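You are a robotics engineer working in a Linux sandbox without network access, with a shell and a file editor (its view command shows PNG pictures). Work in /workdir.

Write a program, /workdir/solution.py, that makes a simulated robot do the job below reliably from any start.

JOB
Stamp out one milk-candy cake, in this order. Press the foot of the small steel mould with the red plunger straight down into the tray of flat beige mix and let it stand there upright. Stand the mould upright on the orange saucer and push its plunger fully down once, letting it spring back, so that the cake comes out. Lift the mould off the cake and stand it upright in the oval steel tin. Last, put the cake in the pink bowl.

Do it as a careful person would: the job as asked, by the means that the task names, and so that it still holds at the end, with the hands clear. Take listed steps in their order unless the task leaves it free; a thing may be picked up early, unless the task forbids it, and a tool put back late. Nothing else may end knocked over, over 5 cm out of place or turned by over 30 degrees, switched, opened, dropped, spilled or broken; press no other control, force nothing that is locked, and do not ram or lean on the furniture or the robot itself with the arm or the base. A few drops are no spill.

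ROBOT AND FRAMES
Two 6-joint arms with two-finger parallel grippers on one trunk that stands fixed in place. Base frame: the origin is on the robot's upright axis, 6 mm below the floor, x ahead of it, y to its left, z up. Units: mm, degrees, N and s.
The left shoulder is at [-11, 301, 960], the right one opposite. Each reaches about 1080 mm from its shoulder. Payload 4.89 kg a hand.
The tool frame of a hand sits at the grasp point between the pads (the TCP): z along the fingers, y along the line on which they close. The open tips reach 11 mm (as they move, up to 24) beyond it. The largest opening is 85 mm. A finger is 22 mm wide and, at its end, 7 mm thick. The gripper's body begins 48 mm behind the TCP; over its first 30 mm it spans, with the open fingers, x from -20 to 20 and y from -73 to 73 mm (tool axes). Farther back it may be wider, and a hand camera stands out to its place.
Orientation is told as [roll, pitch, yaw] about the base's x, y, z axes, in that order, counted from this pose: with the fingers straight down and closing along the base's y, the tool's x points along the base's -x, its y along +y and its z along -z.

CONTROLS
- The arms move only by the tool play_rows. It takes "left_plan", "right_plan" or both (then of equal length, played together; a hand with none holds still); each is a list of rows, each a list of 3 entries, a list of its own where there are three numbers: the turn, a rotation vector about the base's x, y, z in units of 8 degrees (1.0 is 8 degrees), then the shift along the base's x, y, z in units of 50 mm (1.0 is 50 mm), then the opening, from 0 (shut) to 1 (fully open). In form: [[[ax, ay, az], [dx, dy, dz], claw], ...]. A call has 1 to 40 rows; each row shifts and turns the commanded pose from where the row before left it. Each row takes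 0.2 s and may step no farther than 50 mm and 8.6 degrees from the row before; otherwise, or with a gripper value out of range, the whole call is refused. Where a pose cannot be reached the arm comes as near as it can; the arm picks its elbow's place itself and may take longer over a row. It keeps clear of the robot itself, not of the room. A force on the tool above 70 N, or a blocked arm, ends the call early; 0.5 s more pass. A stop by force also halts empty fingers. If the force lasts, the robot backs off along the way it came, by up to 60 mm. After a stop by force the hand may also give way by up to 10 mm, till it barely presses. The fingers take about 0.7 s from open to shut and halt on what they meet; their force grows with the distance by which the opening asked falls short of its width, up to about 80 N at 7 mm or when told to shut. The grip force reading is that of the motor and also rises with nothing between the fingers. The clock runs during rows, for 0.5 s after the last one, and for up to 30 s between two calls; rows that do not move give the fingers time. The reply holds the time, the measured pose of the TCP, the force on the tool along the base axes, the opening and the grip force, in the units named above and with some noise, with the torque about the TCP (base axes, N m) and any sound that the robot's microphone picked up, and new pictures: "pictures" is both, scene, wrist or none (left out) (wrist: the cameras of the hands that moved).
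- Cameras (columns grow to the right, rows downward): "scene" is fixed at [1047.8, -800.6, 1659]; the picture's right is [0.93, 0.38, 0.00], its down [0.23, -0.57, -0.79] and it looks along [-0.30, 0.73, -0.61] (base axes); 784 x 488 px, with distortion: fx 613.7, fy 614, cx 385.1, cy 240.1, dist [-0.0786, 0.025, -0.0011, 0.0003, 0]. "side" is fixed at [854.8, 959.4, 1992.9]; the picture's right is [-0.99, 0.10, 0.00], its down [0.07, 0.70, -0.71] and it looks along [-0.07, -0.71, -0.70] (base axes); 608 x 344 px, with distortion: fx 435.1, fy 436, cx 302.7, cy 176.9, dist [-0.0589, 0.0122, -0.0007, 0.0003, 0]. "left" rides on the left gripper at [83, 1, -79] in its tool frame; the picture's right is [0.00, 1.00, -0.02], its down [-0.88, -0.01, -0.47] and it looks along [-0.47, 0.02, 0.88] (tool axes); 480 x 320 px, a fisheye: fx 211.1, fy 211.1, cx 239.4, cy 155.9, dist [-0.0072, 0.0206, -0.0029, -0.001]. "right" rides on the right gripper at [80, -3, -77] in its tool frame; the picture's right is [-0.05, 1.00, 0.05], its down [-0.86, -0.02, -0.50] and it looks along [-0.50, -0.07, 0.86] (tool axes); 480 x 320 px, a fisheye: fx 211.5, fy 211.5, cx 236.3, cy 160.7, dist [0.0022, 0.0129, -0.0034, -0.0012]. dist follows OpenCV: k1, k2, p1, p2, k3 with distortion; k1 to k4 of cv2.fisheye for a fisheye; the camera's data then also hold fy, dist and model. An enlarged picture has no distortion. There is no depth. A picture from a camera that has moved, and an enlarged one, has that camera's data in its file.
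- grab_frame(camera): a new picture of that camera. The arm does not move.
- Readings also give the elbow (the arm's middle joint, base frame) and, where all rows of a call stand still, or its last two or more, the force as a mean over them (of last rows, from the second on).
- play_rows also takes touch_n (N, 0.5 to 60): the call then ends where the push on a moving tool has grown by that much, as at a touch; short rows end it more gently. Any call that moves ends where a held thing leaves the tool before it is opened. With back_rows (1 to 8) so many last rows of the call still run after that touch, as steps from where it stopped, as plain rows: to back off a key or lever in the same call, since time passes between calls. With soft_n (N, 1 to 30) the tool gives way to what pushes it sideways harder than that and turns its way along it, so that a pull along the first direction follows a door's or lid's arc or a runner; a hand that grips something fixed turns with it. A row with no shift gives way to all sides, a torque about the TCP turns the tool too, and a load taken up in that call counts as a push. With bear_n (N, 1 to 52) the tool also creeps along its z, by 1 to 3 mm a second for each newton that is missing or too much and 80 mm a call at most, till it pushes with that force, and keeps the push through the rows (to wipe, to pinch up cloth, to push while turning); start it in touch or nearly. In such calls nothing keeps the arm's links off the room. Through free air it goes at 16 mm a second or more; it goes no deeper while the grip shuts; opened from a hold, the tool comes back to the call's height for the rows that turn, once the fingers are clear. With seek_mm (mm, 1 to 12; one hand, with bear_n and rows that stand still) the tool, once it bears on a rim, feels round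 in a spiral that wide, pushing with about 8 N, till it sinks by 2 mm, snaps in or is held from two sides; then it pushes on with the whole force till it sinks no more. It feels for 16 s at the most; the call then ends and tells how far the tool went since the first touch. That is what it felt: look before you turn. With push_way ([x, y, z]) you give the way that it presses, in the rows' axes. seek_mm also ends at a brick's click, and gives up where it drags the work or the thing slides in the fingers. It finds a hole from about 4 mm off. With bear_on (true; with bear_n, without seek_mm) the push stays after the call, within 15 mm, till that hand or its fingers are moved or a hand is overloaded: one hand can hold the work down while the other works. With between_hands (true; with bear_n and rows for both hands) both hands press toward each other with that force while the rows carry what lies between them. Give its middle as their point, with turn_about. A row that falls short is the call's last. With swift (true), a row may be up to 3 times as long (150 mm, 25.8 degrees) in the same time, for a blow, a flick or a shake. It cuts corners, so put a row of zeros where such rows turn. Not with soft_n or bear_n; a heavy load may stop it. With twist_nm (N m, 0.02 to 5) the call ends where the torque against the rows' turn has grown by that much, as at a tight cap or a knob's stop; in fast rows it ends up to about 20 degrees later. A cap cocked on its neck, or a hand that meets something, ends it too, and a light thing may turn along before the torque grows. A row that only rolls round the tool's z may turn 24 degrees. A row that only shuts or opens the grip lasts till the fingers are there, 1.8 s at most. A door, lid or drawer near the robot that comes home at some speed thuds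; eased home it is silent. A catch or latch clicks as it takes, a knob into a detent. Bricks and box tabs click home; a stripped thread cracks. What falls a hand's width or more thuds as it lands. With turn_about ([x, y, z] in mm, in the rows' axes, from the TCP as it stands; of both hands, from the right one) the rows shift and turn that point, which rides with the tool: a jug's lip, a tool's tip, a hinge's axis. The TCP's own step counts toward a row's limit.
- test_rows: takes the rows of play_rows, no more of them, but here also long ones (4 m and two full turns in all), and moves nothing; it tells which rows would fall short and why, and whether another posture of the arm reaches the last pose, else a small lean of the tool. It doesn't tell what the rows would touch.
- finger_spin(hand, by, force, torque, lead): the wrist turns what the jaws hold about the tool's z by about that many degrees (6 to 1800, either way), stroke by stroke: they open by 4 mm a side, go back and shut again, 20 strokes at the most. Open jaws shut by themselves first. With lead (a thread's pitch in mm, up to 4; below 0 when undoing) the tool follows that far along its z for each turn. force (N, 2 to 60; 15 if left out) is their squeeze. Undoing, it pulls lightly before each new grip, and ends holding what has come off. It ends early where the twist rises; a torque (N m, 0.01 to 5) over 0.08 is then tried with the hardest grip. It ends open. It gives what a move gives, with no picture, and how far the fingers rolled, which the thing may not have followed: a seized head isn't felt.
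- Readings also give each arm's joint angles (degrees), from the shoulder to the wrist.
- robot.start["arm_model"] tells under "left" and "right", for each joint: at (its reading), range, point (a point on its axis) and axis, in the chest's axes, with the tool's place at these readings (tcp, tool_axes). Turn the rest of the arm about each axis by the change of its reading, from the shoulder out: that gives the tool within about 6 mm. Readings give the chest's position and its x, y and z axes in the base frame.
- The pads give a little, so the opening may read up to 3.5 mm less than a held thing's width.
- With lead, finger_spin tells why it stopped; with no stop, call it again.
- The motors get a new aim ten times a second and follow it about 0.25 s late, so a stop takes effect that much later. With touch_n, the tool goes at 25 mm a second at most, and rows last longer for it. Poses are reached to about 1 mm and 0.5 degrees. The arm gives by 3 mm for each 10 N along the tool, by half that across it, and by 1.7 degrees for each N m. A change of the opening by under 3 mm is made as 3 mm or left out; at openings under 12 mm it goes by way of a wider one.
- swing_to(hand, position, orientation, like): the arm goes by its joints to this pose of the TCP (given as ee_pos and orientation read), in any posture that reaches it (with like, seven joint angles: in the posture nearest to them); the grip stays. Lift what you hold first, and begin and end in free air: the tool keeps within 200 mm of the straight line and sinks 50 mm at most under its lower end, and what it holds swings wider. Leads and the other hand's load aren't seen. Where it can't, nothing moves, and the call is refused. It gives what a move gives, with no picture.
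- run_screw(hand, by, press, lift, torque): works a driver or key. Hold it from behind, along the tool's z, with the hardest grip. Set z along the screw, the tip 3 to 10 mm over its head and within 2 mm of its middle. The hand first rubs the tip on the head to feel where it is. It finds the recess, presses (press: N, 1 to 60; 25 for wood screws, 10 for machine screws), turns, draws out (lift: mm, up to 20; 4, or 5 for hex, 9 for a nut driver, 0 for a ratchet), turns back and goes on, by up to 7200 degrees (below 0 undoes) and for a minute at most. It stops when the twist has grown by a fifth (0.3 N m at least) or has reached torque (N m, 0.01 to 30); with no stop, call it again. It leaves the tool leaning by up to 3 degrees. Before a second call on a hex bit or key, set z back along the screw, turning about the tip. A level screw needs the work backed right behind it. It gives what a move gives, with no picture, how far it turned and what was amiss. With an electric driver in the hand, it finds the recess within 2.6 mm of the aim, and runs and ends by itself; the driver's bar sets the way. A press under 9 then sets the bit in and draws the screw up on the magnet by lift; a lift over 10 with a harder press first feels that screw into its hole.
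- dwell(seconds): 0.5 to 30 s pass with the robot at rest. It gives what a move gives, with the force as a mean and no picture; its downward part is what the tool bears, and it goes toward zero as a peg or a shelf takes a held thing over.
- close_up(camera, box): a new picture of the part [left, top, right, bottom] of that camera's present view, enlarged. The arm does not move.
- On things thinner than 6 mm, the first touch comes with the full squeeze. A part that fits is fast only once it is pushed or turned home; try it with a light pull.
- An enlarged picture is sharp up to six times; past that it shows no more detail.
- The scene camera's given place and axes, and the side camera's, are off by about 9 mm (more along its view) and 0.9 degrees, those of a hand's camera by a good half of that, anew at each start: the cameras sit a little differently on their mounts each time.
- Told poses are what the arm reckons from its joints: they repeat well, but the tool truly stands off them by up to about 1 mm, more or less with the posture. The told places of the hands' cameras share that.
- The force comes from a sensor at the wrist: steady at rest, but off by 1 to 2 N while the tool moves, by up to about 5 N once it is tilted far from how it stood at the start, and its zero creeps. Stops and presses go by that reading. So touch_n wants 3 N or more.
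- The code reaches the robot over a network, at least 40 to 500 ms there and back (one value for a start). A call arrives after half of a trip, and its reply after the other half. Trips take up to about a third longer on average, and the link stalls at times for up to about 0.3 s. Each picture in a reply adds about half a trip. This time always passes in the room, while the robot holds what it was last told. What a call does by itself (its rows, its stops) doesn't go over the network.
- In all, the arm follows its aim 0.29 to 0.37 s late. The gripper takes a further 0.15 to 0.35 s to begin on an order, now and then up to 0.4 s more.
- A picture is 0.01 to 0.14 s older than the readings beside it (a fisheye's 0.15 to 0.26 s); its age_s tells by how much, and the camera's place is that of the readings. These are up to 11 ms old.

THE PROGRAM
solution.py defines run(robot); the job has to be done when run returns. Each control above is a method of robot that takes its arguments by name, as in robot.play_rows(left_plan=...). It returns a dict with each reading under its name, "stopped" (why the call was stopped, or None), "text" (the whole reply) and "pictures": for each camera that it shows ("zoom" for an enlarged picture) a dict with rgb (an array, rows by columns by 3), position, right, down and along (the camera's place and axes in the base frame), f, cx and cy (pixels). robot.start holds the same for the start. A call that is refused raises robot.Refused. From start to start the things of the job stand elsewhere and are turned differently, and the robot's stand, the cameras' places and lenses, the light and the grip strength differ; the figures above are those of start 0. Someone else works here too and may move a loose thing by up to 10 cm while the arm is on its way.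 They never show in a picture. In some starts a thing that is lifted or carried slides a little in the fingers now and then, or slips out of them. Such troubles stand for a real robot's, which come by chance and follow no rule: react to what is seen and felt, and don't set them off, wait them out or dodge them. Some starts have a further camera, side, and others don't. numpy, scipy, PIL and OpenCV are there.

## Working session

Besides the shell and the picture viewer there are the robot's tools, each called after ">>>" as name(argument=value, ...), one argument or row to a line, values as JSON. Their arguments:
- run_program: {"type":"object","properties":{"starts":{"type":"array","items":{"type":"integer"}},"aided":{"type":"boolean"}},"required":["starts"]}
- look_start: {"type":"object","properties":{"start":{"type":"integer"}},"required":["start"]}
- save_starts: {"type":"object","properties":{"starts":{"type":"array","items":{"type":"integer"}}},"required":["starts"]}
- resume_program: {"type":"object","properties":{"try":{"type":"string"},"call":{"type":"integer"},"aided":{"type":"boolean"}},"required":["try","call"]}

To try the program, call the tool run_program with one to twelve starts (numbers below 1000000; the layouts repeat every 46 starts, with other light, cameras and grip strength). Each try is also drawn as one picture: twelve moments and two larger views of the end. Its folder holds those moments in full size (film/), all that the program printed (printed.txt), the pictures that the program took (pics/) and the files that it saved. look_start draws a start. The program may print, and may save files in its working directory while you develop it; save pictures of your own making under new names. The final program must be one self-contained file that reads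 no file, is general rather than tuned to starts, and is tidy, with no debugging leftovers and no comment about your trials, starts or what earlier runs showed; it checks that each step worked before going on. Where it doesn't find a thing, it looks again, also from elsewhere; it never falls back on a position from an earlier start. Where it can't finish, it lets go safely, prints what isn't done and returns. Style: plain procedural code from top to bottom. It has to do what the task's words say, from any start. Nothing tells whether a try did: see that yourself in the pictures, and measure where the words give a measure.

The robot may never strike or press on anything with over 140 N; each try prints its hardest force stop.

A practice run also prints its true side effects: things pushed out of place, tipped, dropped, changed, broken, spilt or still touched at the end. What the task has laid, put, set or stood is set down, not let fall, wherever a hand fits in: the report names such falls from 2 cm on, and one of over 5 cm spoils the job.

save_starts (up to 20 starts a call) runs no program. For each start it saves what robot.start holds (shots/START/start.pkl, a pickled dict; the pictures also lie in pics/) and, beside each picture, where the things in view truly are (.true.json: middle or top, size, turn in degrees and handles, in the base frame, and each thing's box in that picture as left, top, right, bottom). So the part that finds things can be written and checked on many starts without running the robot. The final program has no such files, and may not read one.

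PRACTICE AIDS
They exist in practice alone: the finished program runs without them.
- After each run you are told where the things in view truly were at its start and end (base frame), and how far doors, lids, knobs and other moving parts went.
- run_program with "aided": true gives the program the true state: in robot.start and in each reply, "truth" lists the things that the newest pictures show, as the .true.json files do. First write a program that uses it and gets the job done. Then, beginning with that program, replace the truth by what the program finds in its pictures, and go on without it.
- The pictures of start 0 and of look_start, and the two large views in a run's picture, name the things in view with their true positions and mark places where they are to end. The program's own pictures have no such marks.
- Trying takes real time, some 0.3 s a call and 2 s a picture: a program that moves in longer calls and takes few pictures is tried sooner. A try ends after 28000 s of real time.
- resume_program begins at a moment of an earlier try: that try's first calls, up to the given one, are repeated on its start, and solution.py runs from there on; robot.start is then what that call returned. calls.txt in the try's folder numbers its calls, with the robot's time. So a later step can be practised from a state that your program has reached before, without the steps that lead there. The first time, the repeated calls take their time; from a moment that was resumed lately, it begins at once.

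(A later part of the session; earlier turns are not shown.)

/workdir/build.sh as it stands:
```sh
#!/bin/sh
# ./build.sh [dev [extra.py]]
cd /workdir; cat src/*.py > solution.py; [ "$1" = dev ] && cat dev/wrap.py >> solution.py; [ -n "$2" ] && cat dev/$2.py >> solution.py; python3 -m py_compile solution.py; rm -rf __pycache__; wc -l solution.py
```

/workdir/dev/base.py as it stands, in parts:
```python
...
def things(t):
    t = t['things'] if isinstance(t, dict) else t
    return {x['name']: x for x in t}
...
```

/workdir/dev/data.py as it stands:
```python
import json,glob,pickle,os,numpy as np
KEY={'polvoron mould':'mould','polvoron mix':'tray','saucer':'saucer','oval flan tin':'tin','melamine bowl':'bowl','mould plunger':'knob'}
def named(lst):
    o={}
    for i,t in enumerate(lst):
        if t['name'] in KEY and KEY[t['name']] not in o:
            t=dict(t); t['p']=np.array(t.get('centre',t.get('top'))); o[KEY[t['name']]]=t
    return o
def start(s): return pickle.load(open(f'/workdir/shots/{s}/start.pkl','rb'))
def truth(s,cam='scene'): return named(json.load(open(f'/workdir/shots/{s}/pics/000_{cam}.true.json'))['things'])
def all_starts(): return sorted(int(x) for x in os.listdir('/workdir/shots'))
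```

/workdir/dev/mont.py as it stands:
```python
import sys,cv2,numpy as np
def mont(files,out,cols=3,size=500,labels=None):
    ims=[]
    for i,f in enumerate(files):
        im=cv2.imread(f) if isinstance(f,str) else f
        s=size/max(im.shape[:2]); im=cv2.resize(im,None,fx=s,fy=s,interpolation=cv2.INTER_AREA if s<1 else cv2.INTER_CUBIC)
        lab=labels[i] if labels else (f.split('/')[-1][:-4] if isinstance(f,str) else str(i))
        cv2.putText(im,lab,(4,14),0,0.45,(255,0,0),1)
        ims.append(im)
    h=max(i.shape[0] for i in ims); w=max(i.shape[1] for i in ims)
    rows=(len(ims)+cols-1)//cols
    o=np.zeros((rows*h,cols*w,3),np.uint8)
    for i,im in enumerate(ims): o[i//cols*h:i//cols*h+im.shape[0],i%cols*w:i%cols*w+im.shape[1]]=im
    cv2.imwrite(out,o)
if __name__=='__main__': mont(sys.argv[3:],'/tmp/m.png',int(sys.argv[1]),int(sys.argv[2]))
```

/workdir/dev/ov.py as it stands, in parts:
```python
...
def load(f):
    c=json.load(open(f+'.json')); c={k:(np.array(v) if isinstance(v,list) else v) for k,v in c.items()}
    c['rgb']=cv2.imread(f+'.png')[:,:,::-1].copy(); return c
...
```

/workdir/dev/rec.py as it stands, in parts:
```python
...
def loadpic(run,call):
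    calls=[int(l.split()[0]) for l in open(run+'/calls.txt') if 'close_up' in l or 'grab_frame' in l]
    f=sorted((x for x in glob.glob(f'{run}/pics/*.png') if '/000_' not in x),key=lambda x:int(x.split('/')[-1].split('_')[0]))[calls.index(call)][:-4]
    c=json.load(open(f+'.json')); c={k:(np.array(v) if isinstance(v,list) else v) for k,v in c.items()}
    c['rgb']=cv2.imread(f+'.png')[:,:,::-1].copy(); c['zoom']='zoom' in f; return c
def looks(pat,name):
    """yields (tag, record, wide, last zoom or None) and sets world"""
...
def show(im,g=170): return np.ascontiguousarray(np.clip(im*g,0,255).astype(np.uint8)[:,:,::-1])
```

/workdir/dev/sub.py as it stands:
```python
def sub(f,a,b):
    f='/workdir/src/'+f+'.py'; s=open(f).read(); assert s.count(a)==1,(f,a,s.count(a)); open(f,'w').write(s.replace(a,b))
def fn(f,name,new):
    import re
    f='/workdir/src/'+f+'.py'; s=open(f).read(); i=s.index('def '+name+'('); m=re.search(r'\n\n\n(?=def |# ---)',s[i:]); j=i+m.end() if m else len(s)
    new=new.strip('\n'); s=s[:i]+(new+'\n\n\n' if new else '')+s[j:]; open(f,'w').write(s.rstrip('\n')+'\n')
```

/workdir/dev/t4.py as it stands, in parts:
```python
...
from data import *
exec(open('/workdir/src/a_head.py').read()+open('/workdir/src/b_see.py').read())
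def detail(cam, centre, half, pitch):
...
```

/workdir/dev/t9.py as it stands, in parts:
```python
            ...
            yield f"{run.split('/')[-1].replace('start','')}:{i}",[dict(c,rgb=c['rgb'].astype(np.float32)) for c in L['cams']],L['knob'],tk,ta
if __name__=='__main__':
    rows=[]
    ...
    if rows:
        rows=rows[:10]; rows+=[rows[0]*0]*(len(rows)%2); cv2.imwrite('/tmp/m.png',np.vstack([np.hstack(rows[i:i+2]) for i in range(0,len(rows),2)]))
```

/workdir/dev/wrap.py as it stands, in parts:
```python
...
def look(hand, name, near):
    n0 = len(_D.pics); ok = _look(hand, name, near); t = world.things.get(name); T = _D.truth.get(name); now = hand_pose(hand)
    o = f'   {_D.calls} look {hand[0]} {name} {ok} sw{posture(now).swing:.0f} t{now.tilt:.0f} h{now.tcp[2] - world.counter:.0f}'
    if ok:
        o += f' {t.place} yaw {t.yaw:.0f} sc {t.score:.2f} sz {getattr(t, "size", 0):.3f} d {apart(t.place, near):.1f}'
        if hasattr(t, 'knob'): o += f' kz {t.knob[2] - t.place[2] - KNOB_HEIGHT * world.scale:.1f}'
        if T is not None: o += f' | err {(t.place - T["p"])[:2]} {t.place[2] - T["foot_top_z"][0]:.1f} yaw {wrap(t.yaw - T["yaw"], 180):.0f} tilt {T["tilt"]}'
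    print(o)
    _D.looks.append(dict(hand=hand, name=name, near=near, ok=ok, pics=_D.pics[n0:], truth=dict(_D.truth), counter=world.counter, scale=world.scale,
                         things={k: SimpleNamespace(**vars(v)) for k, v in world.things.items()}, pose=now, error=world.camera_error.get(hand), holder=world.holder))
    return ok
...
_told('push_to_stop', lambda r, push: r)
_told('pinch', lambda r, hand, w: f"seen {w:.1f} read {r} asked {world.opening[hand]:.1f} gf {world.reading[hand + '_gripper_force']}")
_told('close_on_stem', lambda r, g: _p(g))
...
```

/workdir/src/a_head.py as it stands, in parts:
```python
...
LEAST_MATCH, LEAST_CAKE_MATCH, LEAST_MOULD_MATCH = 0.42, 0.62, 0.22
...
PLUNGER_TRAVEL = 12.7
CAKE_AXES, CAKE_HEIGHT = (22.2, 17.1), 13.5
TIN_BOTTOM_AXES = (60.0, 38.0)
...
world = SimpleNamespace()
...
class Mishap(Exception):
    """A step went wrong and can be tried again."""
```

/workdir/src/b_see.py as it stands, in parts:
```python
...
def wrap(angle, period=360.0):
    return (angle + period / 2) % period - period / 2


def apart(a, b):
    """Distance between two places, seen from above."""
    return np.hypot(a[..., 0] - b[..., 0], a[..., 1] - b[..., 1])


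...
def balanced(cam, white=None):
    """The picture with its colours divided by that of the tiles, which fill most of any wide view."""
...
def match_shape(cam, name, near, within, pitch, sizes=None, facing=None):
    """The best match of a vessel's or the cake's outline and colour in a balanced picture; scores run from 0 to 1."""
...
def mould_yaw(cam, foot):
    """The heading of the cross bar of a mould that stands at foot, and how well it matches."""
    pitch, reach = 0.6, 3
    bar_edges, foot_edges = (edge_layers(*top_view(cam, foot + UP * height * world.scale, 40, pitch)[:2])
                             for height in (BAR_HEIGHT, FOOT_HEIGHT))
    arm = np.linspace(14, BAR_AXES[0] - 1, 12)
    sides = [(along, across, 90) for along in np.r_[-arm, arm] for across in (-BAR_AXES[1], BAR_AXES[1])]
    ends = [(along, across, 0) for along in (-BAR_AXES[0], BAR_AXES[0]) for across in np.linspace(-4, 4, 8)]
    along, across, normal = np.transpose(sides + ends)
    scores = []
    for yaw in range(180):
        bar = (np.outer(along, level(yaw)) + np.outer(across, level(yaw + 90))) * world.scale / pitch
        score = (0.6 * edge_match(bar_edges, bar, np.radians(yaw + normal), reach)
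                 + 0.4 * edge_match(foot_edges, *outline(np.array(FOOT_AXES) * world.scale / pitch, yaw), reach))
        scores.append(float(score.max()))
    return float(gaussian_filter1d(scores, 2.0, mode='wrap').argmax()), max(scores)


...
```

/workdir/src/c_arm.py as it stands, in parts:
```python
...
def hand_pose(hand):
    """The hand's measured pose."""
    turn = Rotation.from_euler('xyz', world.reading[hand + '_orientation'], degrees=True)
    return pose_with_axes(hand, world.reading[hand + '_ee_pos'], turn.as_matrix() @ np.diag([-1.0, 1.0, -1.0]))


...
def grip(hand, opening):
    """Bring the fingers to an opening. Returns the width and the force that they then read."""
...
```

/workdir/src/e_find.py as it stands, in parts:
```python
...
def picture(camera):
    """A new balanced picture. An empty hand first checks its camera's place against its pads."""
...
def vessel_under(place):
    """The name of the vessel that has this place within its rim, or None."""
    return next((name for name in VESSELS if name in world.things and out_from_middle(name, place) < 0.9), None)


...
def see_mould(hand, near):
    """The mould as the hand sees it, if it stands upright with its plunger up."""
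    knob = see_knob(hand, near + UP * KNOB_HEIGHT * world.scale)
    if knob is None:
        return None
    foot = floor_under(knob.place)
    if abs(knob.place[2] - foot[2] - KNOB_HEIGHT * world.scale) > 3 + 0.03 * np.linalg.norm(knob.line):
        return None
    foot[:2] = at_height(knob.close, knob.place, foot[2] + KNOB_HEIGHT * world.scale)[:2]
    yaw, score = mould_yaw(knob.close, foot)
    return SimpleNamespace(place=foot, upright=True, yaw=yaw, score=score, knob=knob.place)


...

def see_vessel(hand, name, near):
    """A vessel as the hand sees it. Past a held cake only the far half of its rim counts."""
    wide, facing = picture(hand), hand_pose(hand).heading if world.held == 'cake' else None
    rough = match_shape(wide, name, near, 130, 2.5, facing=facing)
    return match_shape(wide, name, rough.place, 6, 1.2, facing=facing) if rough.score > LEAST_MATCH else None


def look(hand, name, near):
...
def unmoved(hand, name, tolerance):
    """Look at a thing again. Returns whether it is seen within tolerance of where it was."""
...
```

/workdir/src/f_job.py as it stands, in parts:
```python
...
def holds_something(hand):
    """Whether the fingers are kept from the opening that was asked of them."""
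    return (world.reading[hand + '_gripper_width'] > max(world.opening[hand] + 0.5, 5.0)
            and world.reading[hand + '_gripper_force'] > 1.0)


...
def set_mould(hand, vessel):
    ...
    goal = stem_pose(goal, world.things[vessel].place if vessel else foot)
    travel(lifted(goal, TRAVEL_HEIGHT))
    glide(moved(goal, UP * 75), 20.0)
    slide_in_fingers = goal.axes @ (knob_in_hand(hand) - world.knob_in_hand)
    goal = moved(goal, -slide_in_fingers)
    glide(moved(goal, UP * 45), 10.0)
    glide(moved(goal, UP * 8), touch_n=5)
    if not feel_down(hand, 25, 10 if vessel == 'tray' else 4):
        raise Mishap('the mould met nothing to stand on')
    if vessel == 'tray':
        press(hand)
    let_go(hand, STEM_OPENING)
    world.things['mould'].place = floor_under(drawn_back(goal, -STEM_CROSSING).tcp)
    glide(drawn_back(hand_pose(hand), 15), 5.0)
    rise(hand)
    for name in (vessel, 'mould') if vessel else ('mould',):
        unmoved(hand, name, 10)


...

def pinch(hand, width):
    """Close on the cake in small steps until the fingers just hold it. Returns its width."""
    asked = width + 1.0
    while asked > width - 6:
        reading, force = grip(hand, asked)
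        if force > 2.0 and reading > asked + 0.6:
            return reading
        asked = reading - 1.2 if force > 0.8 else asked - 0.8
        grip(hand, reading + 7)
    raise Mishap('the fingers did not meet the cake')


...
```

```bash
cd /workdir && python3 - <<'E'
exec(open('dev/sub.py').read())
fn('f_job','pinch','''def pinch(hand, width):
    """Close on the cake step by step until it is held lightly. More than 1 mm under its width would dent it."""
    asked = width + 2.0
    for _ in range(2 * TRIES):
        reading, force = grip(hand, asked)
        if 1.2 < force < DENTING_FORCE and reading > asked + 0.65:
            return
        grip(hand, reading + 7)
        asked = min(reading - 0.8, asked - 0.1) if force < DENTING_FORCE else reading - 0.7
    raise Mishap('the fingers did not get hold of the cake')
''')
sub('f_job','max(world.opening[hand] + 0.5, 5.0)','max(world.opening[hand] + 0.2, 5.0)')
sub('f_job',"_gripper_force'] > 1.0)","_gripper_force'] > 0.8)")
sub('a_head','CAKE_AXES, CAKE_HEIGHT = (22.2, 17.1), 13.5','CAKE_AXES, CAKE_HEIGHT, DENTING_FORCE = (22.2, 17.1), 13.5, 7.0')
s=open('dev/wrap.py').read().replace('read {r} asked',"read {world.reading[hand + '_gripper_width']} asked"); open('dev/wrap.py','w').write(s)
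E
grep -h "^plan_release" runs/018_*/printed.txt | sort | uniq | awk '{print $NF}' | sort -n | tr '\n' ' '; echo; grep -h -i "fall" runs/01[3467]_*/printed.txt | head -40 | cut -c1-120; cat dev/t1.py; cat dev/t5.py
```

```text
1 1 2 2 2 2 2 2 2 2 7 10 19 
exec(open('/workdir/dev/rec.py').read())
camn=sys.argv[1]
world.base={'left':np.array([60,420,960.]),'right':np.array([60,-420,960.])}
for s in (map(int,sys.argv[2:]) if sys.argv[2:] else all_starts()):
    t0=time.time(); world.things={}
    d=start(s); T=truth(s); cam=balanced(d['pictures'][camn])
    world.scale=0.95; world.counter=927*0.95
    overviews=lambda: [cam]
    try: gauge_counter_roughly()
    except Stuck: print(s,'no bowl'); continue
    b=world.things['bowl']
    o=f"{s:2d} dz {world.counter-T['mould']['foot_top_z'][0]:4.0f} bowl {b.score:.2f} {apart(b.place,T['bowl']['p']):3.0f}"
    F=world.things
    for n in ('saucer','tray','tin'):
        f=F[n]=match_shape(cam,n,b.place,800,3.0)
        c2=dict(cam,rgb=cam['rgb'].copy()); u=project(cam,f.place+UP*25+outline((110,110),0)[0]).astype(np.int32); cv2.fillPoly(c2['rgb'],[u],(1,1,1))
        g=match_shape(c2,n,b.place,800,3.0)
        o+=f" | {n} {f.score:.2f} ({g.score:.2f}) {apart(f.place,T[n]['p']):3.0f}"
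    ks=knob_candidates(cam,np.array([700,0,world.counter]),1200,109.5*world.scale)
    o+=' | knob '+' '.join(f"{apart(p,T['knob']['p']):.0f}" for p in ks[:2])
    print(o,f'{time.time()-t0:.0f}s',flush=True)
import sys,time; sys.path.insert(0,'/workdir/dev')
from data import *
exec(''.join(open(f).read() for f in sorted(glob.glob('/workdir/src/*.py'))))
def at(p):
    R=Rotation.from_matrix(p.axes@np.diag([-1.,1,-1])).as_euler('xyz',degrees=True)
    world.reading[p.hand+'_ee_pos']=p.tcp; world.reading[p.hand+'_orientation']=R
def use(p):
    for h in HANDS: at(swung(h,np.array([380,-SIDE[h]*540,1280.]),180,0))
    world.parked=set(HANDS)
    if p: at(p); world.parked.discard(p.hand)
def f(p):
    if p is None: return 'NONE'
    use(p); a=posture(p); return f'{p.hand[0]}{wrap(a.swing):.0f}/{p.tilt:.0f}/{a.span:.0f}'
for s in (map(int,sys.argv[1:]) if sys.argv[1:] else all_starts()):
    t0=time.time(); d=start(s); T=truth(s); world.reading=dict(d)
    world.base={h:np.add(d['chest position'],d['arm_model'][h]['point'][0]) for h in HANDS}
    world.gripper=gripper_points(48); world.holder=world.held=None; world.counter=T['mould']['foot_top_z'][0]; world.scale=T['tin']['size'][0]/144
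    world.things={n:SimpleNamespace(place=above_counter(T[n]['p'],VESSELS[n].floor*world.scale if n in VESSELS else 0),yaw=T[n]['yaw'],size=1.0,upright=True) for n in('mould',*VESSELS)}
    use(None); o=f'{s:2d} '; m=world.things['mould']
    o+=''.join('.' if viewpoint(t.place,SURVEY_Z) else 'X' for t in world.things.values())+' '
    for v in ('tray','saucer','tin'):
        g=plan_mould_grasp(v); o+=f(g)+'>'
        p=g and cheapest(settings(g.hand,g.tilt,posture(g).swing,world.things[v].place,v)); o+=f(p)+' | '
        m.place=world.things[v].place.copy()
        if p: m.yaw+=p.heading-g.heading
        if v=='saucer': o+='P '+f(plan_push())+' | '; world.things['cake']=SimpleNamespace(place=m.place.copy(),yaw=m.yaw,size=1.0)
    t1=time.time(); g=plan_cake_grasp(); o+='C '+f(g)
    if g:
        w=cake_width(g.heading); p=cheapest([x for x in releases(g.hand,g.tilt,w) if (posture(x[1]).swing<180)==(posture(g).swing<180)]); o+=f' w{w/world.scale:.0f}>'+f(p)
        if p: e=p.tcp+p.axes@cake_in_hand(g.tilt,w)-world.things['bowl'].place; o+=f' off {e@level(p.heading):.0f} fall {e[2]-6.75*world.scale:.0f}'
    print(o,f'{t1-t0:.0f}+{time.time()-t1:.0f}s',flush=True)
```

```bash
cd /workdir && nproc && (python3 dev/t1.py scene > /tmp/t1_scene.txt 2>&1 & python3 dev/t1.py side > /tmp/t1_side.txt 2>&1 & python3 dev/t5.py > /tmp/t5.txt 2>&1 & wait); cat /tmp/t1_scene.txt; cut -d'|' -f5 /tmp/t1_side.txt | tr '\n' ';'; echo; cut -d'|' -f5 /tmp/t5.txt | tr '\n' ';'; grep -c NONE /tmp/t5.txt
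```

```text
2
 0 dz    9 bowl 0.62  40 | saucer 0.78 (0.31)  73 | tray 0.81 (0.55)  41 | tin 0.60 (0.31)  34 | knob 34 10s
 1 dz  -16 bowl 0.72  13 | saucer 0.84 (0.38)   8 | tray 0.81 (0.34)   6 | tin 0.53 (0.30)  26 | knob 26 9s
 2 dz  -11 bowl 0.70  14 | saucer 0.82 (0.33)  15 | tray 0.80 (0.49)  19 | tin 0.61 (0.30)  16 | knob 7 11s
 3 dz   -4 bowl 0.61  14 | saucer 0.88 (0.36)  22 | tray 0.77 (0.50)  17 | tin 0.67 (0.39)  14 | knob 17 11s
 4 dz    5 bowl 0.81  39 | saucer 0.85 (0.35)  39 | tray 0.80 (0.53)  43 | tin 0.64 (0.34)  44 | knob 40 12s
 5 dz   -1 bowl 0.71  15 | saucer 0.86 (0.34)  29 | tray 0.81 (0.55)  25 | tin 0.60 (0.33)   7 | knob 8 1217 10s
 6 dz   -1 bowl 0.70  26 | saucer 0.79 (0.35)  29 | tray 0.81 (0.55)  15 | tin 0.65 (0.38)  18 | knob 20 860 11s
 7 dz   -8 bowl 0.74   6 | saucer 0.84 (0.29)   9 | tray 0.84 (0.45)   8 | tin 0.61 (0.29)   5 | knob 6 10s
 8 dz   10 bowl 0.74  12 | saucer 0.82 (0.36)  14 | tray 0.84 (0.43)  17 | tin 0.61 (0.30)  27 | knob 26 272 10s
 9 dz   -6 bowl 0.57   7 | saucer 0.76 (0.33)   8 | tray 0.75 (0.48)  11 | tin 0.51 (0.37)   5 | knob 4 10s
10 dz    6 bowl 0.62  10 | saucer 0.88 (0.35)  11 | tray 0.70 (0.54)   8 | tin 0.60 (0.32)   6 | knob 9 108 11s
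11 dz   -3 bowl 0.69  25 | saucer 0.87 (0.32)  23 | tray 0.78 (0.50)  22 | tin 0.65 (0.49)  18 | knob 18 11s
12 dz  -27 bowl 0.73  19 | saucer 0.88 (0.36)  19 | tray 0.82 (0.48)  18 | tin 0.59 (0.38)  20 | knob 27 8s
13 dz  -16 bowl 0.67   6 | saucer 0.83 (0.33)   8 | tray 0.86 (0.51)   7 | tin 0.56 (0.42)   8 | knob 6 10s
14 dz  -14 bowl 0.80  10 | saucer 0.85 (0.37)   7 | tray 0.82 (0.30)   8 | tin 0.57 (0.33)  20 | knob 21 11s
15 dz   -1 bowl 0.69   7 | saucer 0.82 (0.37)  22 | tray 0.81 (0.54)  12 | tin 0.65 (0.39)  11 | knob 14 11s
16 dz   -4 bowl 0.83  18 | saucer 0.86 (0.35)   7 | tray 0.83 (0.61)  11 | tin 0.55 (0.29)  17 | knob 19 10s
17 dz   -7 bowl 0.84  17 | saucer 0.87 (0.37)  13 | tray 0.81 (0.58)  12 | tin 0.68 (0.37)  19 | knob 15 10s
18 dz   -8 bowl 0.61   7 | saucer 0.78 (0.37)   8 | tray 0.81 (0.49)   9 | tin 0.64 (0.41)  11 | knob 5 220 9s
19 dz  -17 bowl 0.63  17 | saucer 0.77 (0.38)  26 | tray 0.79 (0.54)  14 | tin 0.79 (0.32)  13 | knob 13 10s
20 dz    7 bowl 0.66  15 | saucer 0.83 (0.38)  24 | tray 0.86 (0.52)  11 | tin 0.69 (0.37)  12 | knob 15 11s
21 dz    2 bowl 0.67  26 | saucer 0.89 (0.31)  27 | tray 0.82 (0.58)  24 | tin 0.59 (0.42)  27 | knob 26 561 10s
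22 dz    5 bowl 0.60  32 | saucer 0.82 (0.35)  41 | tray 0.82 (0.55)  24 | tin 0.58 (0.46)  16 | knob 14 1198 10s
23 dz   -9 bowl 0.74  38 | saucer 0.82 (0.34)  36 | tray 0.79 (0.52)  29 | tin 0.59 (0.44)  27 | knob 27 10s
24 dz  -15 bowl 0.55   6 | saucer 0.88 (0.31)  18 | tray 0.83 (0.55)   3 | tin 0.57 (0.40)   5 | knob 3 10s
25 dz   -4 bowl 0.75  17 | saucer 0.87 (0.34)  21 | tray 0.80 (0.56)  20 | tin 0.59 (0.31)  20 | knob 13 12s
26 dz   10 bowl 0.74  13 | saucer 0.83 (0.37)  21 | tray 0.73 (0.53)   8 | tin 0.71 (0.34)  11 | knob 11 9s
27 dz  -16 bowl 0.78  18 | saucer 0.90 (0.36)  12 | tray 0.84 (0.53)  17 | tin 0.64 (0.36)  25 | knob 19 10s
28 dz  -24 bowl 0.79   5 | saucer 0.88 (0.37)   7 | tray 0.83 (0.61)   6 | tin 0.63 (0.35)   7 | knob 5 9s
29 dz    2 bowl 0.67  14 | saucer 0.82 (0.34)  17 | tray 0.84 (0.54)  14 | tin 0.63 (0.45)  10 | knob 7 666 11s
30 dz    3 bowl 0.64  21 | saucer 0.87 (0.39)  27 | tray 0.81 (0.60)  18 | tin 0.69 (0.37)  15 | knob 18 9s
31 dz   -5 bowl 0.71   7 | saucer 0.89 (0.35)   5 | tray 0.83 (0.62)   8 | tin 0.55 (0.33)   8 | knob 7 549 11s
32 dz    1 bowl 0.66   7 | saucer 0.82 (0.33)  10 | tray 0.83 (0.54)   8 | tin 0.59 (0.48)   8 | knob 8 7s
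33 dz   -6 bowl 0.64   3 | saucer 0.83 (0.35)   8 | tray 0.85 (0.50)  10 | tin 0.58 (0.40)   8 | knob 7 9s
 knob 11 11s; knob 17 11s; knob 16 10s; knob 18 10s; knob 28 1141 10s; knob 11 414 12s; knob 19 11s; knob 16 337 12s; knob 13 329 10s; knob 19 10s; knob 8 244 10s; knob 4 863 11s; knob 6 138 11s; knob 7 9s; knob 9 11s; knob 19 11s; knob 9 10s; knob 5 10s; knob 13 11s; knob 18 9s; knob 5 11s; knob 13 926 9s; knob 11 11s; knob 14 1207 10s; knob 9 10s; knob 9 783 8s; knob 7 10s; knob 19 1004 11s; knob 10 11s; knob 20 9s; knob 14 9s; knob 10 10s; knob 24 10s; knob 12 9s;
 C r14/42/788 w36>r14/35/812 off 0 fall 14 2+7s; C l20/25/526 w34>l20/22/726 off 4 fall 2 3+10s; C l-69/25/596 w35>l-14/35/808 off 8 fall 10 2+8s; C l20/25/642 w34>l20/25/722 off 4 fall 2 2+10s; C l-57/25/455 w34>l-14/22/721 off 0 fall 2 2+12s; C l81/25/379 w34>l14/25/717 off 4 fall 2 2+10s; C r-14/42/800 w35>r-14/35/793 off 12 fall 5 2+7s; C l44/25/444 w34>l20/22/751 off 4 fall 2 3+18s; C r-110/25/678 w35>r-14/25/612 off 4 fall 2 3+10s; C l57/25/406 w34>l20/22/708 off 4 fall 2 2+11s; C l-63/35/508 w36>l-14/35/812 off 12 fall 7 3+13s; C l135/25/434 w38>l14/22/624 off 8 fall 2 1+10s; C l32/25/444 w34>l14/22/772 off 4 fall 2 2+15s; C l-14/25/451 w34>l-14/35/813 off 0 fall 16 2+8s; C l51/25/426 w34>l20/20/725 off 0 fall 3 2+16s; C l92/25/668 w36>l14/20/751 off 0 fall 3 2+10s; C r-63/25/409 w34>r-14/22/788 off 4 fall 2 2+9s; C l87/35/712 w37>l14/38/812 off 8 fall 12 2+8s; C l14/25/400 w42>l20/20/741 off 0 fall 6 2+12s; C l63/25/449 w34>l14/25/525 off 4 fall 2 2+10s; C l-62/25/662 w35>l-14/25/806 off 4 fall 2 2+8s; C r-135/25/350 w38>r-14/20/570 off 8 fall 3 1+9s; C l81/25/370 w34>l14/20/640 off 0 fall 3 1+9s; C r-75/25/267 w35>r-14/22/645 off 4 fall 2 1+9s; C l105/25/605 w36>l20/22/635 off 8 fall 2 2+11s; C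 l-45/42/527 w39>l-14/42/813 off 8 fall 16 2+5s; C l-14/35/460 w38>l-14/40/812 off 8 fall 16 2+7s; C r14/35/643 w38>r14/42/809 off 8 fall 17 3+8s; C l26/25/529 w34>l14/25/802 off 4 fall 2 2+9s; C r32/35/769 w39>r14/30/801 off 8 fall 5 1+7s; C l104/25/651 w36>l20/22/758 off 8 fall 2 1+8s; C l75/25/389 w34>l14/25/586 off 4 fall 2 1+6s; C l-51/42/500 w36>l-14/42/812 off 12 fall 13 1+4s; C l32/25/422 w34>l20/22/762 off 4 fall 3 2+8s;2
```

```bash
cd /workdir && for d in runs/01[1-8]_*; do [ -f $d/printed.txt ] && awk -v d=$d '/^\[/{step=$0} /!! (bowl|saucer|tin|tray)/{print d, step, $0}' $d/printed.txt; done | cut -c6-190
```

```text
013_start25 [149 t314] set_cake   !! bowl moved [1012.  -25.  957.] -> [1078.  -95.  957.] tilt 0 calls 154..160
013_start3 [142 t253] set_cake   !! bowl moved [911. 146. 958.] -> [971. 127. 958.] tilt 0 calls 146..152
013_start6 [147 t276] set_cake   !! bowl moved [1017. -138.  950.] -> [1069. -204.  950.] tilt 0 calls 149..155
013_start7 [152 t260] set_cake   !! bowl moved [927.  81. 869.] -> [839.  95. 869.] tilt 0 calls 149..154
013_start7 [152 t260] set_cake   !! bowl moved [839.  95. 869.] -> [845.  95. 869.] tilt 0 calls 157..164
014_start11 [139 t262] set_cake left   !! bowl moved [855. 529. 877.] -> [900. 486. 877.] tilt 0 calls 141..143
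014_start13 [51 t97] find mould   !! bowl moved [1083.  257.  970.] -> [1089.  258.  970.] tilt 0 calls 49..53
014_start7 [141 t227] set_cake left   !! bowl moved [927.  81. 869.] -> [950.  23. 869.] tilt 0 calls 143..145
015_start20 [51 t98] find mould   !! bowl moved [970.  33. 969.] -> [975.  33. 969.] tilt 0 calls 45..53
015_start30 [50 t105] find mould   !! bowl moved [951. 128. 840.] -> [942. 137. 853.] tilt 36 calls 45..53
016_start20 [83 t176] find mould   !! bowl moved [970.  33. 969.] -> [1057.   13.  969.] tilt 0 calls 66..85
016_start29 [169 t300] find mould   !! saucer moved [766. 273. 927.] -> [821. 343. 927.] tilt 0 calls 147..171
017_start28 [172 t324] find bowl   !! saucer moved [743. 380. 959.] -> [742. 384. 959.] tilt 0 calls 153..174
017_start32 [115 t174] find mould   !! saucer moved [789. 356. 928.] -> [786. 355. 928.] tilt 0 calls 109..117
```

```bash
cd /workdir && grep -n -B22 -A14 "saucer moved" runs/016_start29/printed.txt | cut -c1-200; grep -B8 -A12 "bowl moved" runs/014_start7/printed.txt | cut -c1-200
```

```text
27-   94 look r mould True sw313 t46 h103 [ 651.7 -380.6  918.7] yaw 50 sc 0.67 sz 0.000 d 0.4 kz 0.3 | err [-0.3  0.4] 0.7 yaw 1 tilt 0
28-[99 t154] set_mould right tray 10
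29-   101 look r tray True sw327 t45 h170 [796.7 -24.  937.1] yaw 172 sc 0.78 sz 1.000 d 10.2 | err [-0.3 -0. ] 19.1 yaw -1 tilt 0
30-   103 look r tray True sw328 t45 h170 [794.2 -24.  937.1] yaw 172 sc 0.77 sz 1.000 d 2.5 | err [-2.8 -0. ] 19.1 yaw -1 tilt 0
31-slide [-0.1 -0.1 -0.3]
32-touch at [-0.1 -0.6  0.2] [-1.3, 2.1, 0.3]
33-   114 look r tray True sw323 t45 h170 [795.4 -24.1 937.1] yaw 172 sc 0.71 sz 1.000 d 1.2 | err [-1.6 -0.1] 19.1 yaw -1 tilt 0
34-   116 look r mould True sw323 t45 h170 [794.7 -24.4 937.1] yaw 82 sc 0.72 sz 0.000 d 0.6 kz 0.6 | err [-0.3 -0.4] 0.1 yaw -1 tilt 0
35-[116 t180] pick_mould saucer
36-   119 look r mould True sw321 t45 h170 [794.7 -24.4 937.1] yaw 82 sc 0.72 sz 0.000 d 0.0 kz 1.0 | err [-0.3 -0.4] 0.1 yaw -1 tilt 0
37-   122 look r mould True sw324 t45 h122 [795.1 -24.4 937.1] yaw 82 sc 0.68 sz 0.000 d 0.4 kz 0.8 | err [ 0.1 -0.4] 0.1 yaw -1 tilt 0
38-DROPPED at [ 763.5  152.5 1088. ]
39-Trying again, because test drop
40-[131 t205] find mould
41-   143 axis n3 knob [918.1 189.3  12.8] a [ 87.2  47.8 -10.3] sc 0.37 | knob err [-0.9 -0.7  1.2] [-0.  -0.7  1.1] ang 1.1 stem err [ 0.6 -1.7  1.3]
42-[143 t215] pick_mould saucer
43-[143 t215] right_mould
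44-[143 t215] bare_spot
45-righting left 74 [ 31. -22. -21.   2. 783.] [337.  62.   0.  36. 720.] [ 656.8 -385.5  918.7]
46-rested at [-0.1  0.4 15.2] [-0.2, -1.2, 0.5]
47-[169 t300] find mould
48-  !! mould moved [862. 161. 937.] -> [-102. -962.   21.] tilt 96 calls 147..171
49:  !! saucer moved [766. 273. 927.] -> [821. 343. 927.] tilt 0 calls 147..171
50-Not done: standing it on the saucer, pushing its plunger, standing it in the tin, putting the cake in the bowl; the mould is not to be seen where and as it should be.
51-[208 t419] empty_hands
52-END calls 210 pics 83 t 427.2 scale 0.992 counter 918.7 {'right': array([-0.1,  1.3, -5.6])} cpu 18
53-                                                                                                                                                                                                     
   128 look l cake True sw39 t25 h170 [651.2 269.5 847.9] yaw 32 sc 0.90 sz 0.970 d 1.7
   131 look l cake True sw38 t25 h66 [651.8 270.7 847.9] yaw 36 sc 0.85 sz 0.970 d 1.3
floor [ 0.  -0.1 -3.2] [-0.4, 0.5, 0.9]
pinch 30.5 31.5 31.2 0.0
pinch 30.5 30.7 31.2 1.7
pinch 30.5 30.0 30.8 2.9
[141 t227] set_cake left
   143 look l bowl True sw20 t22 h170 [928.9  81.8 848.4] yaw 0 sc 0.67 sz 0.980 d 2.5 | err [1.9 0.8] 6.4 yaw 13 tilt 0
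  !! bowl moved [927.  81. 869.] -> [950.  23. 869.] tilt 0 calls 143..145
   145 look l bowl True sw20 t22 h105 [950.   26.8 848.4] yaw 0 sc 0.70 sz 0.980 d 58.9 | err [-0.   3.8] 6.4 yaw 13 tilt 0
   148 look l bowl True sw14 t25 h170 [951.2  24.3 848.4] yaw 0 sc 0.76 sz 1.000 d 2.8 | err [1.2 1.3] 6.4 yaw 13 tilt 0
   150 look l bowl True sw14 t25 h105 [951.2  24.3 848.4] yaw 0 sc 0.76 sz 1.000 d 0.0 | err [1.2 1.3] 6.4 yaw 13 tilt 0
release left 25.0 25.0 [ 8.  -0.5  2. ]
release at [ 0.2 -0.3 -0.2] [-0.5, 0.3, 0.3] False
   154 look l bowl True sw14 t25 h34 [952.3  23.1 848.4] yaw 0 sc 0.76 sz 0.980 d 1.6 | err [2.3 0.1] 6.4 yaw 13 tilt 0
   158 look l bowl True sw14 t25 h170 [951.   24.3 848.4] yaw 0 sc 0.79 sz 0.980 d 1.8 | err [1.  1.3] 6.4 yaw 13 tilt 0
   160 look l cake True sw14 t25 h170 [959.5  23.7 848.4] yaw 176 sc 0.90 sz 0.970 d 7.2
Done: the mould stands in the tin and the cake lies in the bowl.
END calls 164 pics 66 t 268.8 scale 0.916 counter 842.9 {'right': array([-3.7, -1. , -1. ]), 'left': array([ 2.7, -1. , -3.1])} cpu 23
                                                                                                                                                                                                        
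```

```bash
cd /workdir && cat dev/rec.py; ls runs/018_start46/pics | head -12; grep -n "knob_in_hand\|close_on_stem\|set_mould" runs/018_start46/printed.txt
```

```text
import sys,time; sys.path.insert(0,'/workdir/dev')
from data import *
from mont import mont
exec(''.join(open(f).read() for f in sorted(glob.glob('/workdir/src/*.py'))))
np.set_printoptions(suppress=True,linewidth=200,precision=1)
def loadpic(run,call):
    calls=[int(l.split()[0]) for l in open(run+'/calls.txt') if 'close_up' in l or 'grab_frame' in l]
    f=sorted((x for x in glob.glob(f'{run}/pics/*.png') if '/000_' not in x),key=lambda x:int(x.split('/')[-1].split('_')[0]))[calls.index(call)][:-4]
    c=json.load(open(f+'.json')); c={k:(np.array(v) if isinstance(v,list) else v) for k,v in c.items()}
    c['rgb']=cv2.imread(f+'.png')[:,:,::-1].copy(); c['zoom']='zoom' in f; return c
def looks(pat,name):
    """yields (tag, record, wide, last zoom or None) and sets world"""
    for run in sorted(sum((glob.glob(f'/workdir/runs/{p}') for p in pat.split(',')),[])):
        if not os.path.exists(run+'/looks.pkl'): continue
        for L in pickle.load(open(run+'/looks.pkl','rb')):
            if L['name'] not in name.split(','): continue
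            try: P=[loadpic(run,c) for c in L['pics']]
            except IndexError: continue
            world.base={'left':np.array([60,420,960.]),'right':np.array([60,-420,960.])}
            world.counter,world.scale,world.things=L['counter'],L['scale'],dict(L['things'])
            w=balanced(P[0]); P=[w]+[balanced(p,w['white']) for p in P[1:]]
            if L['error'] is not None: P=[dict(p,position=p['position']+L['pose'].axes@L['error']) for p in P]
            yield f"{run.split('/')[-1].replace('start','')}:{L['pics'][0]}",L,P[0],(P[-1] if len(P)>1 else None)
def show(im,g=170): return np.ascontiguousarray(np.clip(im*g,0,255).astype(np.uint8)[:,:,::-1])
000_left.json
000_left.png
000_right.json
000_right.png
000_scene.json
000_scene.png
000_side.json
000_side.png
004_scene.json
004_scene.png
005_scene.json
005_scene.png
13:close_on_stem r sw345 t45 b0 span606
14:knob_in_hand [ 45.4   0.9 -29.6]
15:[42 t70] set_mould right tray
17:knob_in_hand [ 45.8   0.9 -30.5]
24:close_on_stem l sw29 t45 b0 span751
25:knob_in_hand [ 45.1  -0.3 -31.4]
26:[74 t140] set_mould left saucer
28:knob_in_hand [ 45.5  -0.3 -31.9]
39:close_on_stem l sw24 t45 b0 span573
40:knob_in_hand [ 44.7  -0.5 -30.5]
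41:[116 t211] set_mould left tin
43:knob_in_hand [ 45.4  -0.  -31.3]
```

```bash
cd /workdir && cat > dev/t10.py <<'E'
# vessel seen past the held mould (pictures of knob_in_hand)
exec(open('/workdir/dev/rec.py').read())
import re
def held_pics(pats):
    for run in sorted(sum((glob.glob(f'/workdir/runs/{p}') for p in pats.split(',')),[])):
        if not os.path.exists(run+'/looks.pkl'): continue
        Ls=[L for L in pickle.load(open(run+'/looks.pkl','rb')) if L['name']!='axis' and L['pics']]
        used={c for L in Ls for c in L['pics']}
        M={}
        for l in open(run+'/moves.txt'):
            m=re.match(r'(\d+) t\S+ (\w+) n\d+ (\[.*?\]) (\[.*?\]) F\[.*?\] w(\S+) gf(\S+)',l)
            if m: M[int(m[1])]=(m[2],np.array(eval(m[3])),eval(m[4]),float(m[5]),float(m[6]))
        for l in open(run+'/calls.txt'):
            c=int(l.split()[0])
            if 'grab_frame' in l and c not in used and c-1 in M and 14<M[c-1][3]<22 and M[c-1][4]>15:
                hand,p,o,w,f=M[c-1]; L=[L for L in Ls if L['pics'][0]<c][-1]
                world.base={'left':np.array([60,420,960.]),'right':np.array([60,-420,960.])}
                world.counter,world.scale,world.things=L['counter'],L['scale'],dict(L['things'])
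                world.reading={hand+'_ee_pos':p,hand+'_orientation':o}
                v=vessel_under(p)
                if v is None: continue
                try: cam=balanced(loadpic(run,c))
                except IndexError: continue
                if L['error'] is not None: cam['position']=cam['position']+hand_pose(hand).axes@L['error']
                yield f"{run.split('/')[-1].replace('start','')}:{c}",v,hand,cam
if __name__=='__main__':
    ims=[]
    for tag,v,hand,cam in held_pics(sys.argv[1]):
        ims.append(show(cam['rgb'])); cv2.putText(ims[-1],tag+' '+v,(5,20),0,0.6,(0,0,255),2)
    ims=ims[:12]
    while len(ims)%3: ims.append(ims[0]*0)
    cv2.imwrite('/tmp/m.png',np.vstack([np.hstack(ims[i:i+3]) for i in range(0,len(ims),3)]))
E
python3 dev/t10.py 018_start46
```

```text
(no output)
```

View /tmp/m.png

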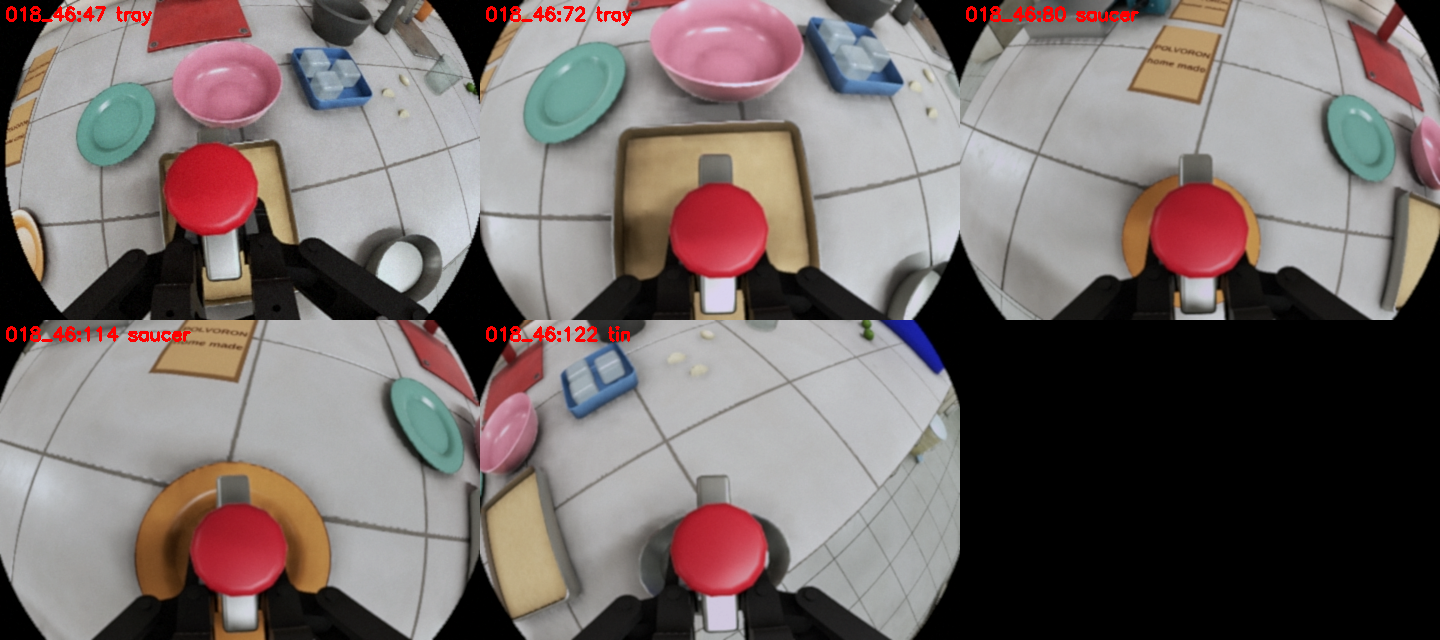

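```bash
cd /workdir && cat > dev/t11.py <<'E'
__name__='x'
exec(open('/workdir/dev/t10.py').read())
R={'tray':[],'saucer':[]}
for tag,v,hand,cam in held_pics(sys.argv[1]):
    now=hand_pose(hand)
    if now.tcp[2]-world.counter>100 or v not in R: continue
    near=world.things[v].place
    r=match_shape(cam,v,near,130,2.5,facing=now.heading); f=match_shape(cam,v,r.place,6,1.2,facing=now.heading)
    R[v].append((r.score,apart(f.place,near),tag))
for v in R:
    R[v].sort(); print(v,len(R[v]),'lowest',[f'{a:.2f}/{b:.0f}/{t}' for a,b,t in R[v][:8]],'median %.2f'%R[v][len(R[v])//2][0])
    print('   farthest',[f'{a:.2f}/{b:.0f}/{t}' for a,b,t in sorted(R[v],key=lambda x:-x[1])[:6]])
E
python3 dev/t11.py '013_*,014_*,016_*,017_*,018_*'
```

```text
tray 43 lowest ['0.73/6/016_27:68', '0.74/2/018_48:77', '0.75/2/016_22:131', '0.78/3/018_47:69', '0.78/4/014_7:64', '0.79/1/018_56:69', '0.79/2/014_18:68', '0.80/0/013_7:62'] median 0.84
   farthest ['0.81/10/018_51:67', '0.81/6/014_11:64', '0.86/6/016_28:105', '0.73/6/016_27:68', '0.84/5/017_31:67', '0.85/5/014_25:77']
saucer 41 lowest ['0.71/3/018_48:117', '0.78/3/014_6:110', '0.80/1/018_67:113', '0.80/2/013_6:111', '0.80/3/013_25:116', '0.81/1/017_31:166', '0.81/2/014_15:102', '0.81/1/017_28:126'] median 0.84
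   farthest ['0.90/6/016_27:132', '0.86/4/013_54:105', '0.80/3/013_25:116', '0.85/3/014_7:105', '0.84/3/014_3:104', '0.71/3/018_48:117']
```

```bash
cd /workdir && python3 - <<'E'
exec(open('dev/sub.py').read())
fn('e_find','see_vessel','''def see_vessel(hand, name, near):
    """A vessel as the hand sees it. Right under a held thing, only the far half of its rim counts."""
    wide, now = picture(hand), hand_pose(hand)
    facing = now.heading if world.held == 'cake' or (world.held and apart(now.tcp, near) < 50) else None
    rough = match_shape(wide, name, near, 130, 2.5, facing=facing)
    return match_shape(wide, name, rough.place, 6, 1.2, facing=facing) if rough.score > LEAST_MATCH else None
''')
sub('f_job',"""        raise Mishap('the mould met nothing to stand on')
""","""        raise Mishap('the mould met nothing to stand on')
    if vessel in ('tray', 'saucer') and not unmoved(hand, vessel, 18):
        raise Mishap(f'the {vessel} is no longer under the mould')
""")
sub('e_find',"""    yaw, score = mould_yaw(knob.close, foot)
    return SimpleNamespace(place=foot, upright=True, yaw=yaw, score=score, knob=knob.place)""","""    return SimpleNamespace(place=foot, upright=True, yaw=mould_yaw(knob.close, foot))""")
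sub('b_see','"""The heading of the cross bar of a mould that stands at foot, and how well it matches."""','"""The heading of the cross bar of a mould that stands at foot."""')
sub('b_see',".argmax()), max(scores)",".argmax())")
s=open('dev/wrap.py').read().replace('sc {t.score:.2f}','sc {getattr(t, "score", 0):.2f}'); open('dev/wrap.py','w').write(s)
s=open('src/a_head.py').read().rstrip('\n')+'\n'; open('src/a_head.py','w').write(s)
s=open('src/b_see.py').read().lstrip('\n'); open('src/b_see.py','w').write('\n\n'+s)
E
./build.sh; python3 - <<'E'
import ast,re,collections
s=open('/workdir/solution.py').read(); t=ast.parse(s)
loads=collections.Counter(n.id for n in ast.walk(t) if isinstance(n,ast.Name) and isinstance(n.ctx,ast.Load))
for n in t.body:
    names=[n.name] if isinstance(n,(ast.FunctionDef,ast.ClassDef)) else [a.asname or a.name for a in n.names] if isinstance(n,(ast.Import,ast.ImportFrom)) else [x.id for x in ast.walk(n) if isinstance(x,ast.Name) and isinstance(x.ctx,ast.Store)]
    for x in names:
        if not loads[x]: print('unused',x)
    if isinstance(n,ast.FunctionDef):
        L={x.id for x in ast.walk(n) if isinstance(x,ast.Name) and isinstance(x.ctx,ast.Load)}
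        for x in [x.id for x in ast.walk(n) if isinstance(x,ast.Name) and isinstance(x.ctx,ast.Store)]+[a.arg for a in n.args.args]:
            if x not in L and x!='_': print('unused local',n.name,x)
print('long',[(i+1,len(l)) for i,l in enumerate(s.split('\n')) if len(l)>120])
print('blank runs',[s[:m.start()].count('\n') for m in re.finditer(r'\n{4,}',s)])
attrs=collections.Counter((n.attr,type(n.ctx).__name__) for n in ast.walk(t) if isinstance(n,ast.Attribute) and isinstance(n.value,ast.Name) and n.value.id=='world')
print(sorted(attrs.items()))
E
```

```text
1478 solution.py
long [(54, 125), (172, 122), (187, 122), (191, 122), (216, 124), (228, 124), (243, 121), (251, 121), (338, 126), (355, 125), (364, 125), (365, 121), (407, 126), (428, 122), (479, 132), (648, 123), (700, 126), (773, 125), (892, 127), (897, 130), (1059, 132), (1160, 123), (1263, 122), (1269, 124), (1296, 122), (1351, 122)]
blank runs []
[(('base', 'Load'), 6), (('base', 'Store'), 1), (('camera_error', 'Load'), 4), (('camera_error', 'Store'), 1), (('counter', 'Load'), 19), (('counter', 'Store'), 3), (('grasp', 'Load'), 4), (('grasp', 'Store'), 2), (('held', 'Load'), 5), (('held', 'Store'), 5), (('holder', 'Load'), 16), (('holder', 'Store'), 5), (('knob_in_hand', 'Load'), 1), (('knob_in_hand', 'Store'), 1), (('mould_stood', 'Load'), 1), (('mould_stood', 'Store'), 1), (('opening', 'Load'), 11), (('opening', 'Store'), 1), (('parked', 'Load'), 8), (('parked', 'Store'), 1), (('reading', 'Load'), 12), (('reading', 'Store'), 2), (('robot', 'Load'), 5), (('robot', 'Store'), 1), (('scale', 'Load'), 50), (('scale', 'Store'), 3), (('things', 'Load'), 57), (('things', 'Store'), 2), (('to_find', 'Load'), 3), (('to_find', 'Store'), 2)]
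```

```bash
cd /workdir && awk 'length>120{print FILENAME":"FNR": "$0}' src/*.py
```

```text
src/a_head.py:54: SHAPES = dict(VESSELS, cake=SimpleNamespace(axes=CAKE_AXES, rim=CAKE_HEIGHT, floor=0.0, sizes=(0.94, 0.97, 1.0, 1.03, 1.06)))
src/b_see.py:107:         mask = (hue > 12) & (hue < 90) & (saturation > 0.08) & (saturation < 0.75) & (value > 0.3) | (image.min(2) > 0.85)
src/b_see.py:122:     return [strength * np.maximum(np.cos(double_angle - 2 * np.pi * way / EDGE_WAYS), 0) ** 6 for way in range(EDGE_WAYS)]
src/b_see.py:126:     """Points on an oval or a rectangle about the origin, or on its half that faces a heading, and the normals' angles."""
src/b_see.py:151:     return mean_around([layers[way] for way in np.round(normal / np.pi * EDGE_WAYS).astype(int) % EDGE_WAYS], points, reach)
src/b_see.py:163:     colour, any_colour = (cv2.GaussianBlur(colour_mask(image, kind) * seen, (0, 0), axes[1] / 15) for kind in (name, 'any'))
src/b_see.py:178:             score *= np.clip(share / 0.6, 0, 1) * np.clip(1.1 - 2 * mean_around(repeat(any_colour), inside, reach), 0, 1)
src/b_see.py:186:             best = SimpleNamespace(place=np.r_[places[peak][:2], floor[2]], yaw=yaw, size=size, score=float(score[peak]))
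src/b_see.py:273:     """Points on the mould's outline as seen along each of many lines of sight, and the way it runs there, in its own axes."""
src/b_see.py:290:     """How well a picture's edges follow the outline of each of many moulds, given by their knobs' places and their turns."""
src/b_see.py:299:     """The knob's place, the way from the foot to it, and how well that matches, from pictures of a mould in any position."""
src/b_see.py:300:     edges = [np.array(edge_layers(cam['rgb'], np.pad(np.ones(np.subtract(cam['rgb'].shape[:2], 2)), 1))) for cam in cams]
src/b_see.py:342:         outer, inner = (sample(tone, (shifted + step * outward).reshape(count * count, -1, 3))[0] for step in (width, -width))
src/c_arm.py:6:     """The pose in which the tool leans forward along heading by tilt, with its camera on top, and to the left by bank."""
src/c_arm.py:57:     lift = np.arctan2(rise, ahead) + np.arccos(np.clip((span ** 2 + UPPER_ARM ** 2 - FOREARM ** 2) / (2 * span * UPPER_ARM), -1, 1))
src/d_plan.py:68:     return swung(like.hand, place - camera - sight * (place[2] - camera[2] - z) / sight[2], posture(like).swing, like.tilt)
src/d_plan.py:120:     ground = [np.interp(out_from_middle(name, points), (shape.flat, 0.93, 1.05, 1.06), (shape.floor, shape.rim, shape.rim, 0))
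src/d_plan.py:193:             entry = moved(goal, UP * (VESSELS['bowl'].rim * world.scale + 25 - height) - (36 + beyond) * level(goal.heading))
src/e_find.py:62:             return SimpleNamespace(place=close['position'] + line, origin=close['position'], line=line, close=close, wide=wide)
src/e_find.py:67:     """See the knob from three places at height z. Returns its place, its size against the expected, and the pictures; or None."""
src/e_find.py:229:         found = rough and abs(rough.place[2] - guess[2]) < 140 and sight_knob(view, rough.place, max(rough.place[2], guess[2]) + 85)
src/f_job.py:75:     corners = np.concatenate([place + outline((55, 55), 0, count=12)[0] for place, _ in things + [(world.mould_stood, 0)]])
src/f_job.py:178:     """Bring the mould straight down on the vessel's floor and leave it there. Returns whether it stands upright on it."""
src/f_job.py:184:     """From 10 mm above the knob, push down until the hand sinks no more, and come back. Returns whether it met the stop."""
src/f_job.py:211:         world.things['cake'] = SimpleNamespace(place=world.things['mould'].place, yaw=world.things['mould'].yaw, size=1.0)
src/f_job.py:266:     options = [(effort(goal, ('saucer',)) + detour(goal) + goal.tilt / 4, goal) for goal in goals if same_side(goal, now)]
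```

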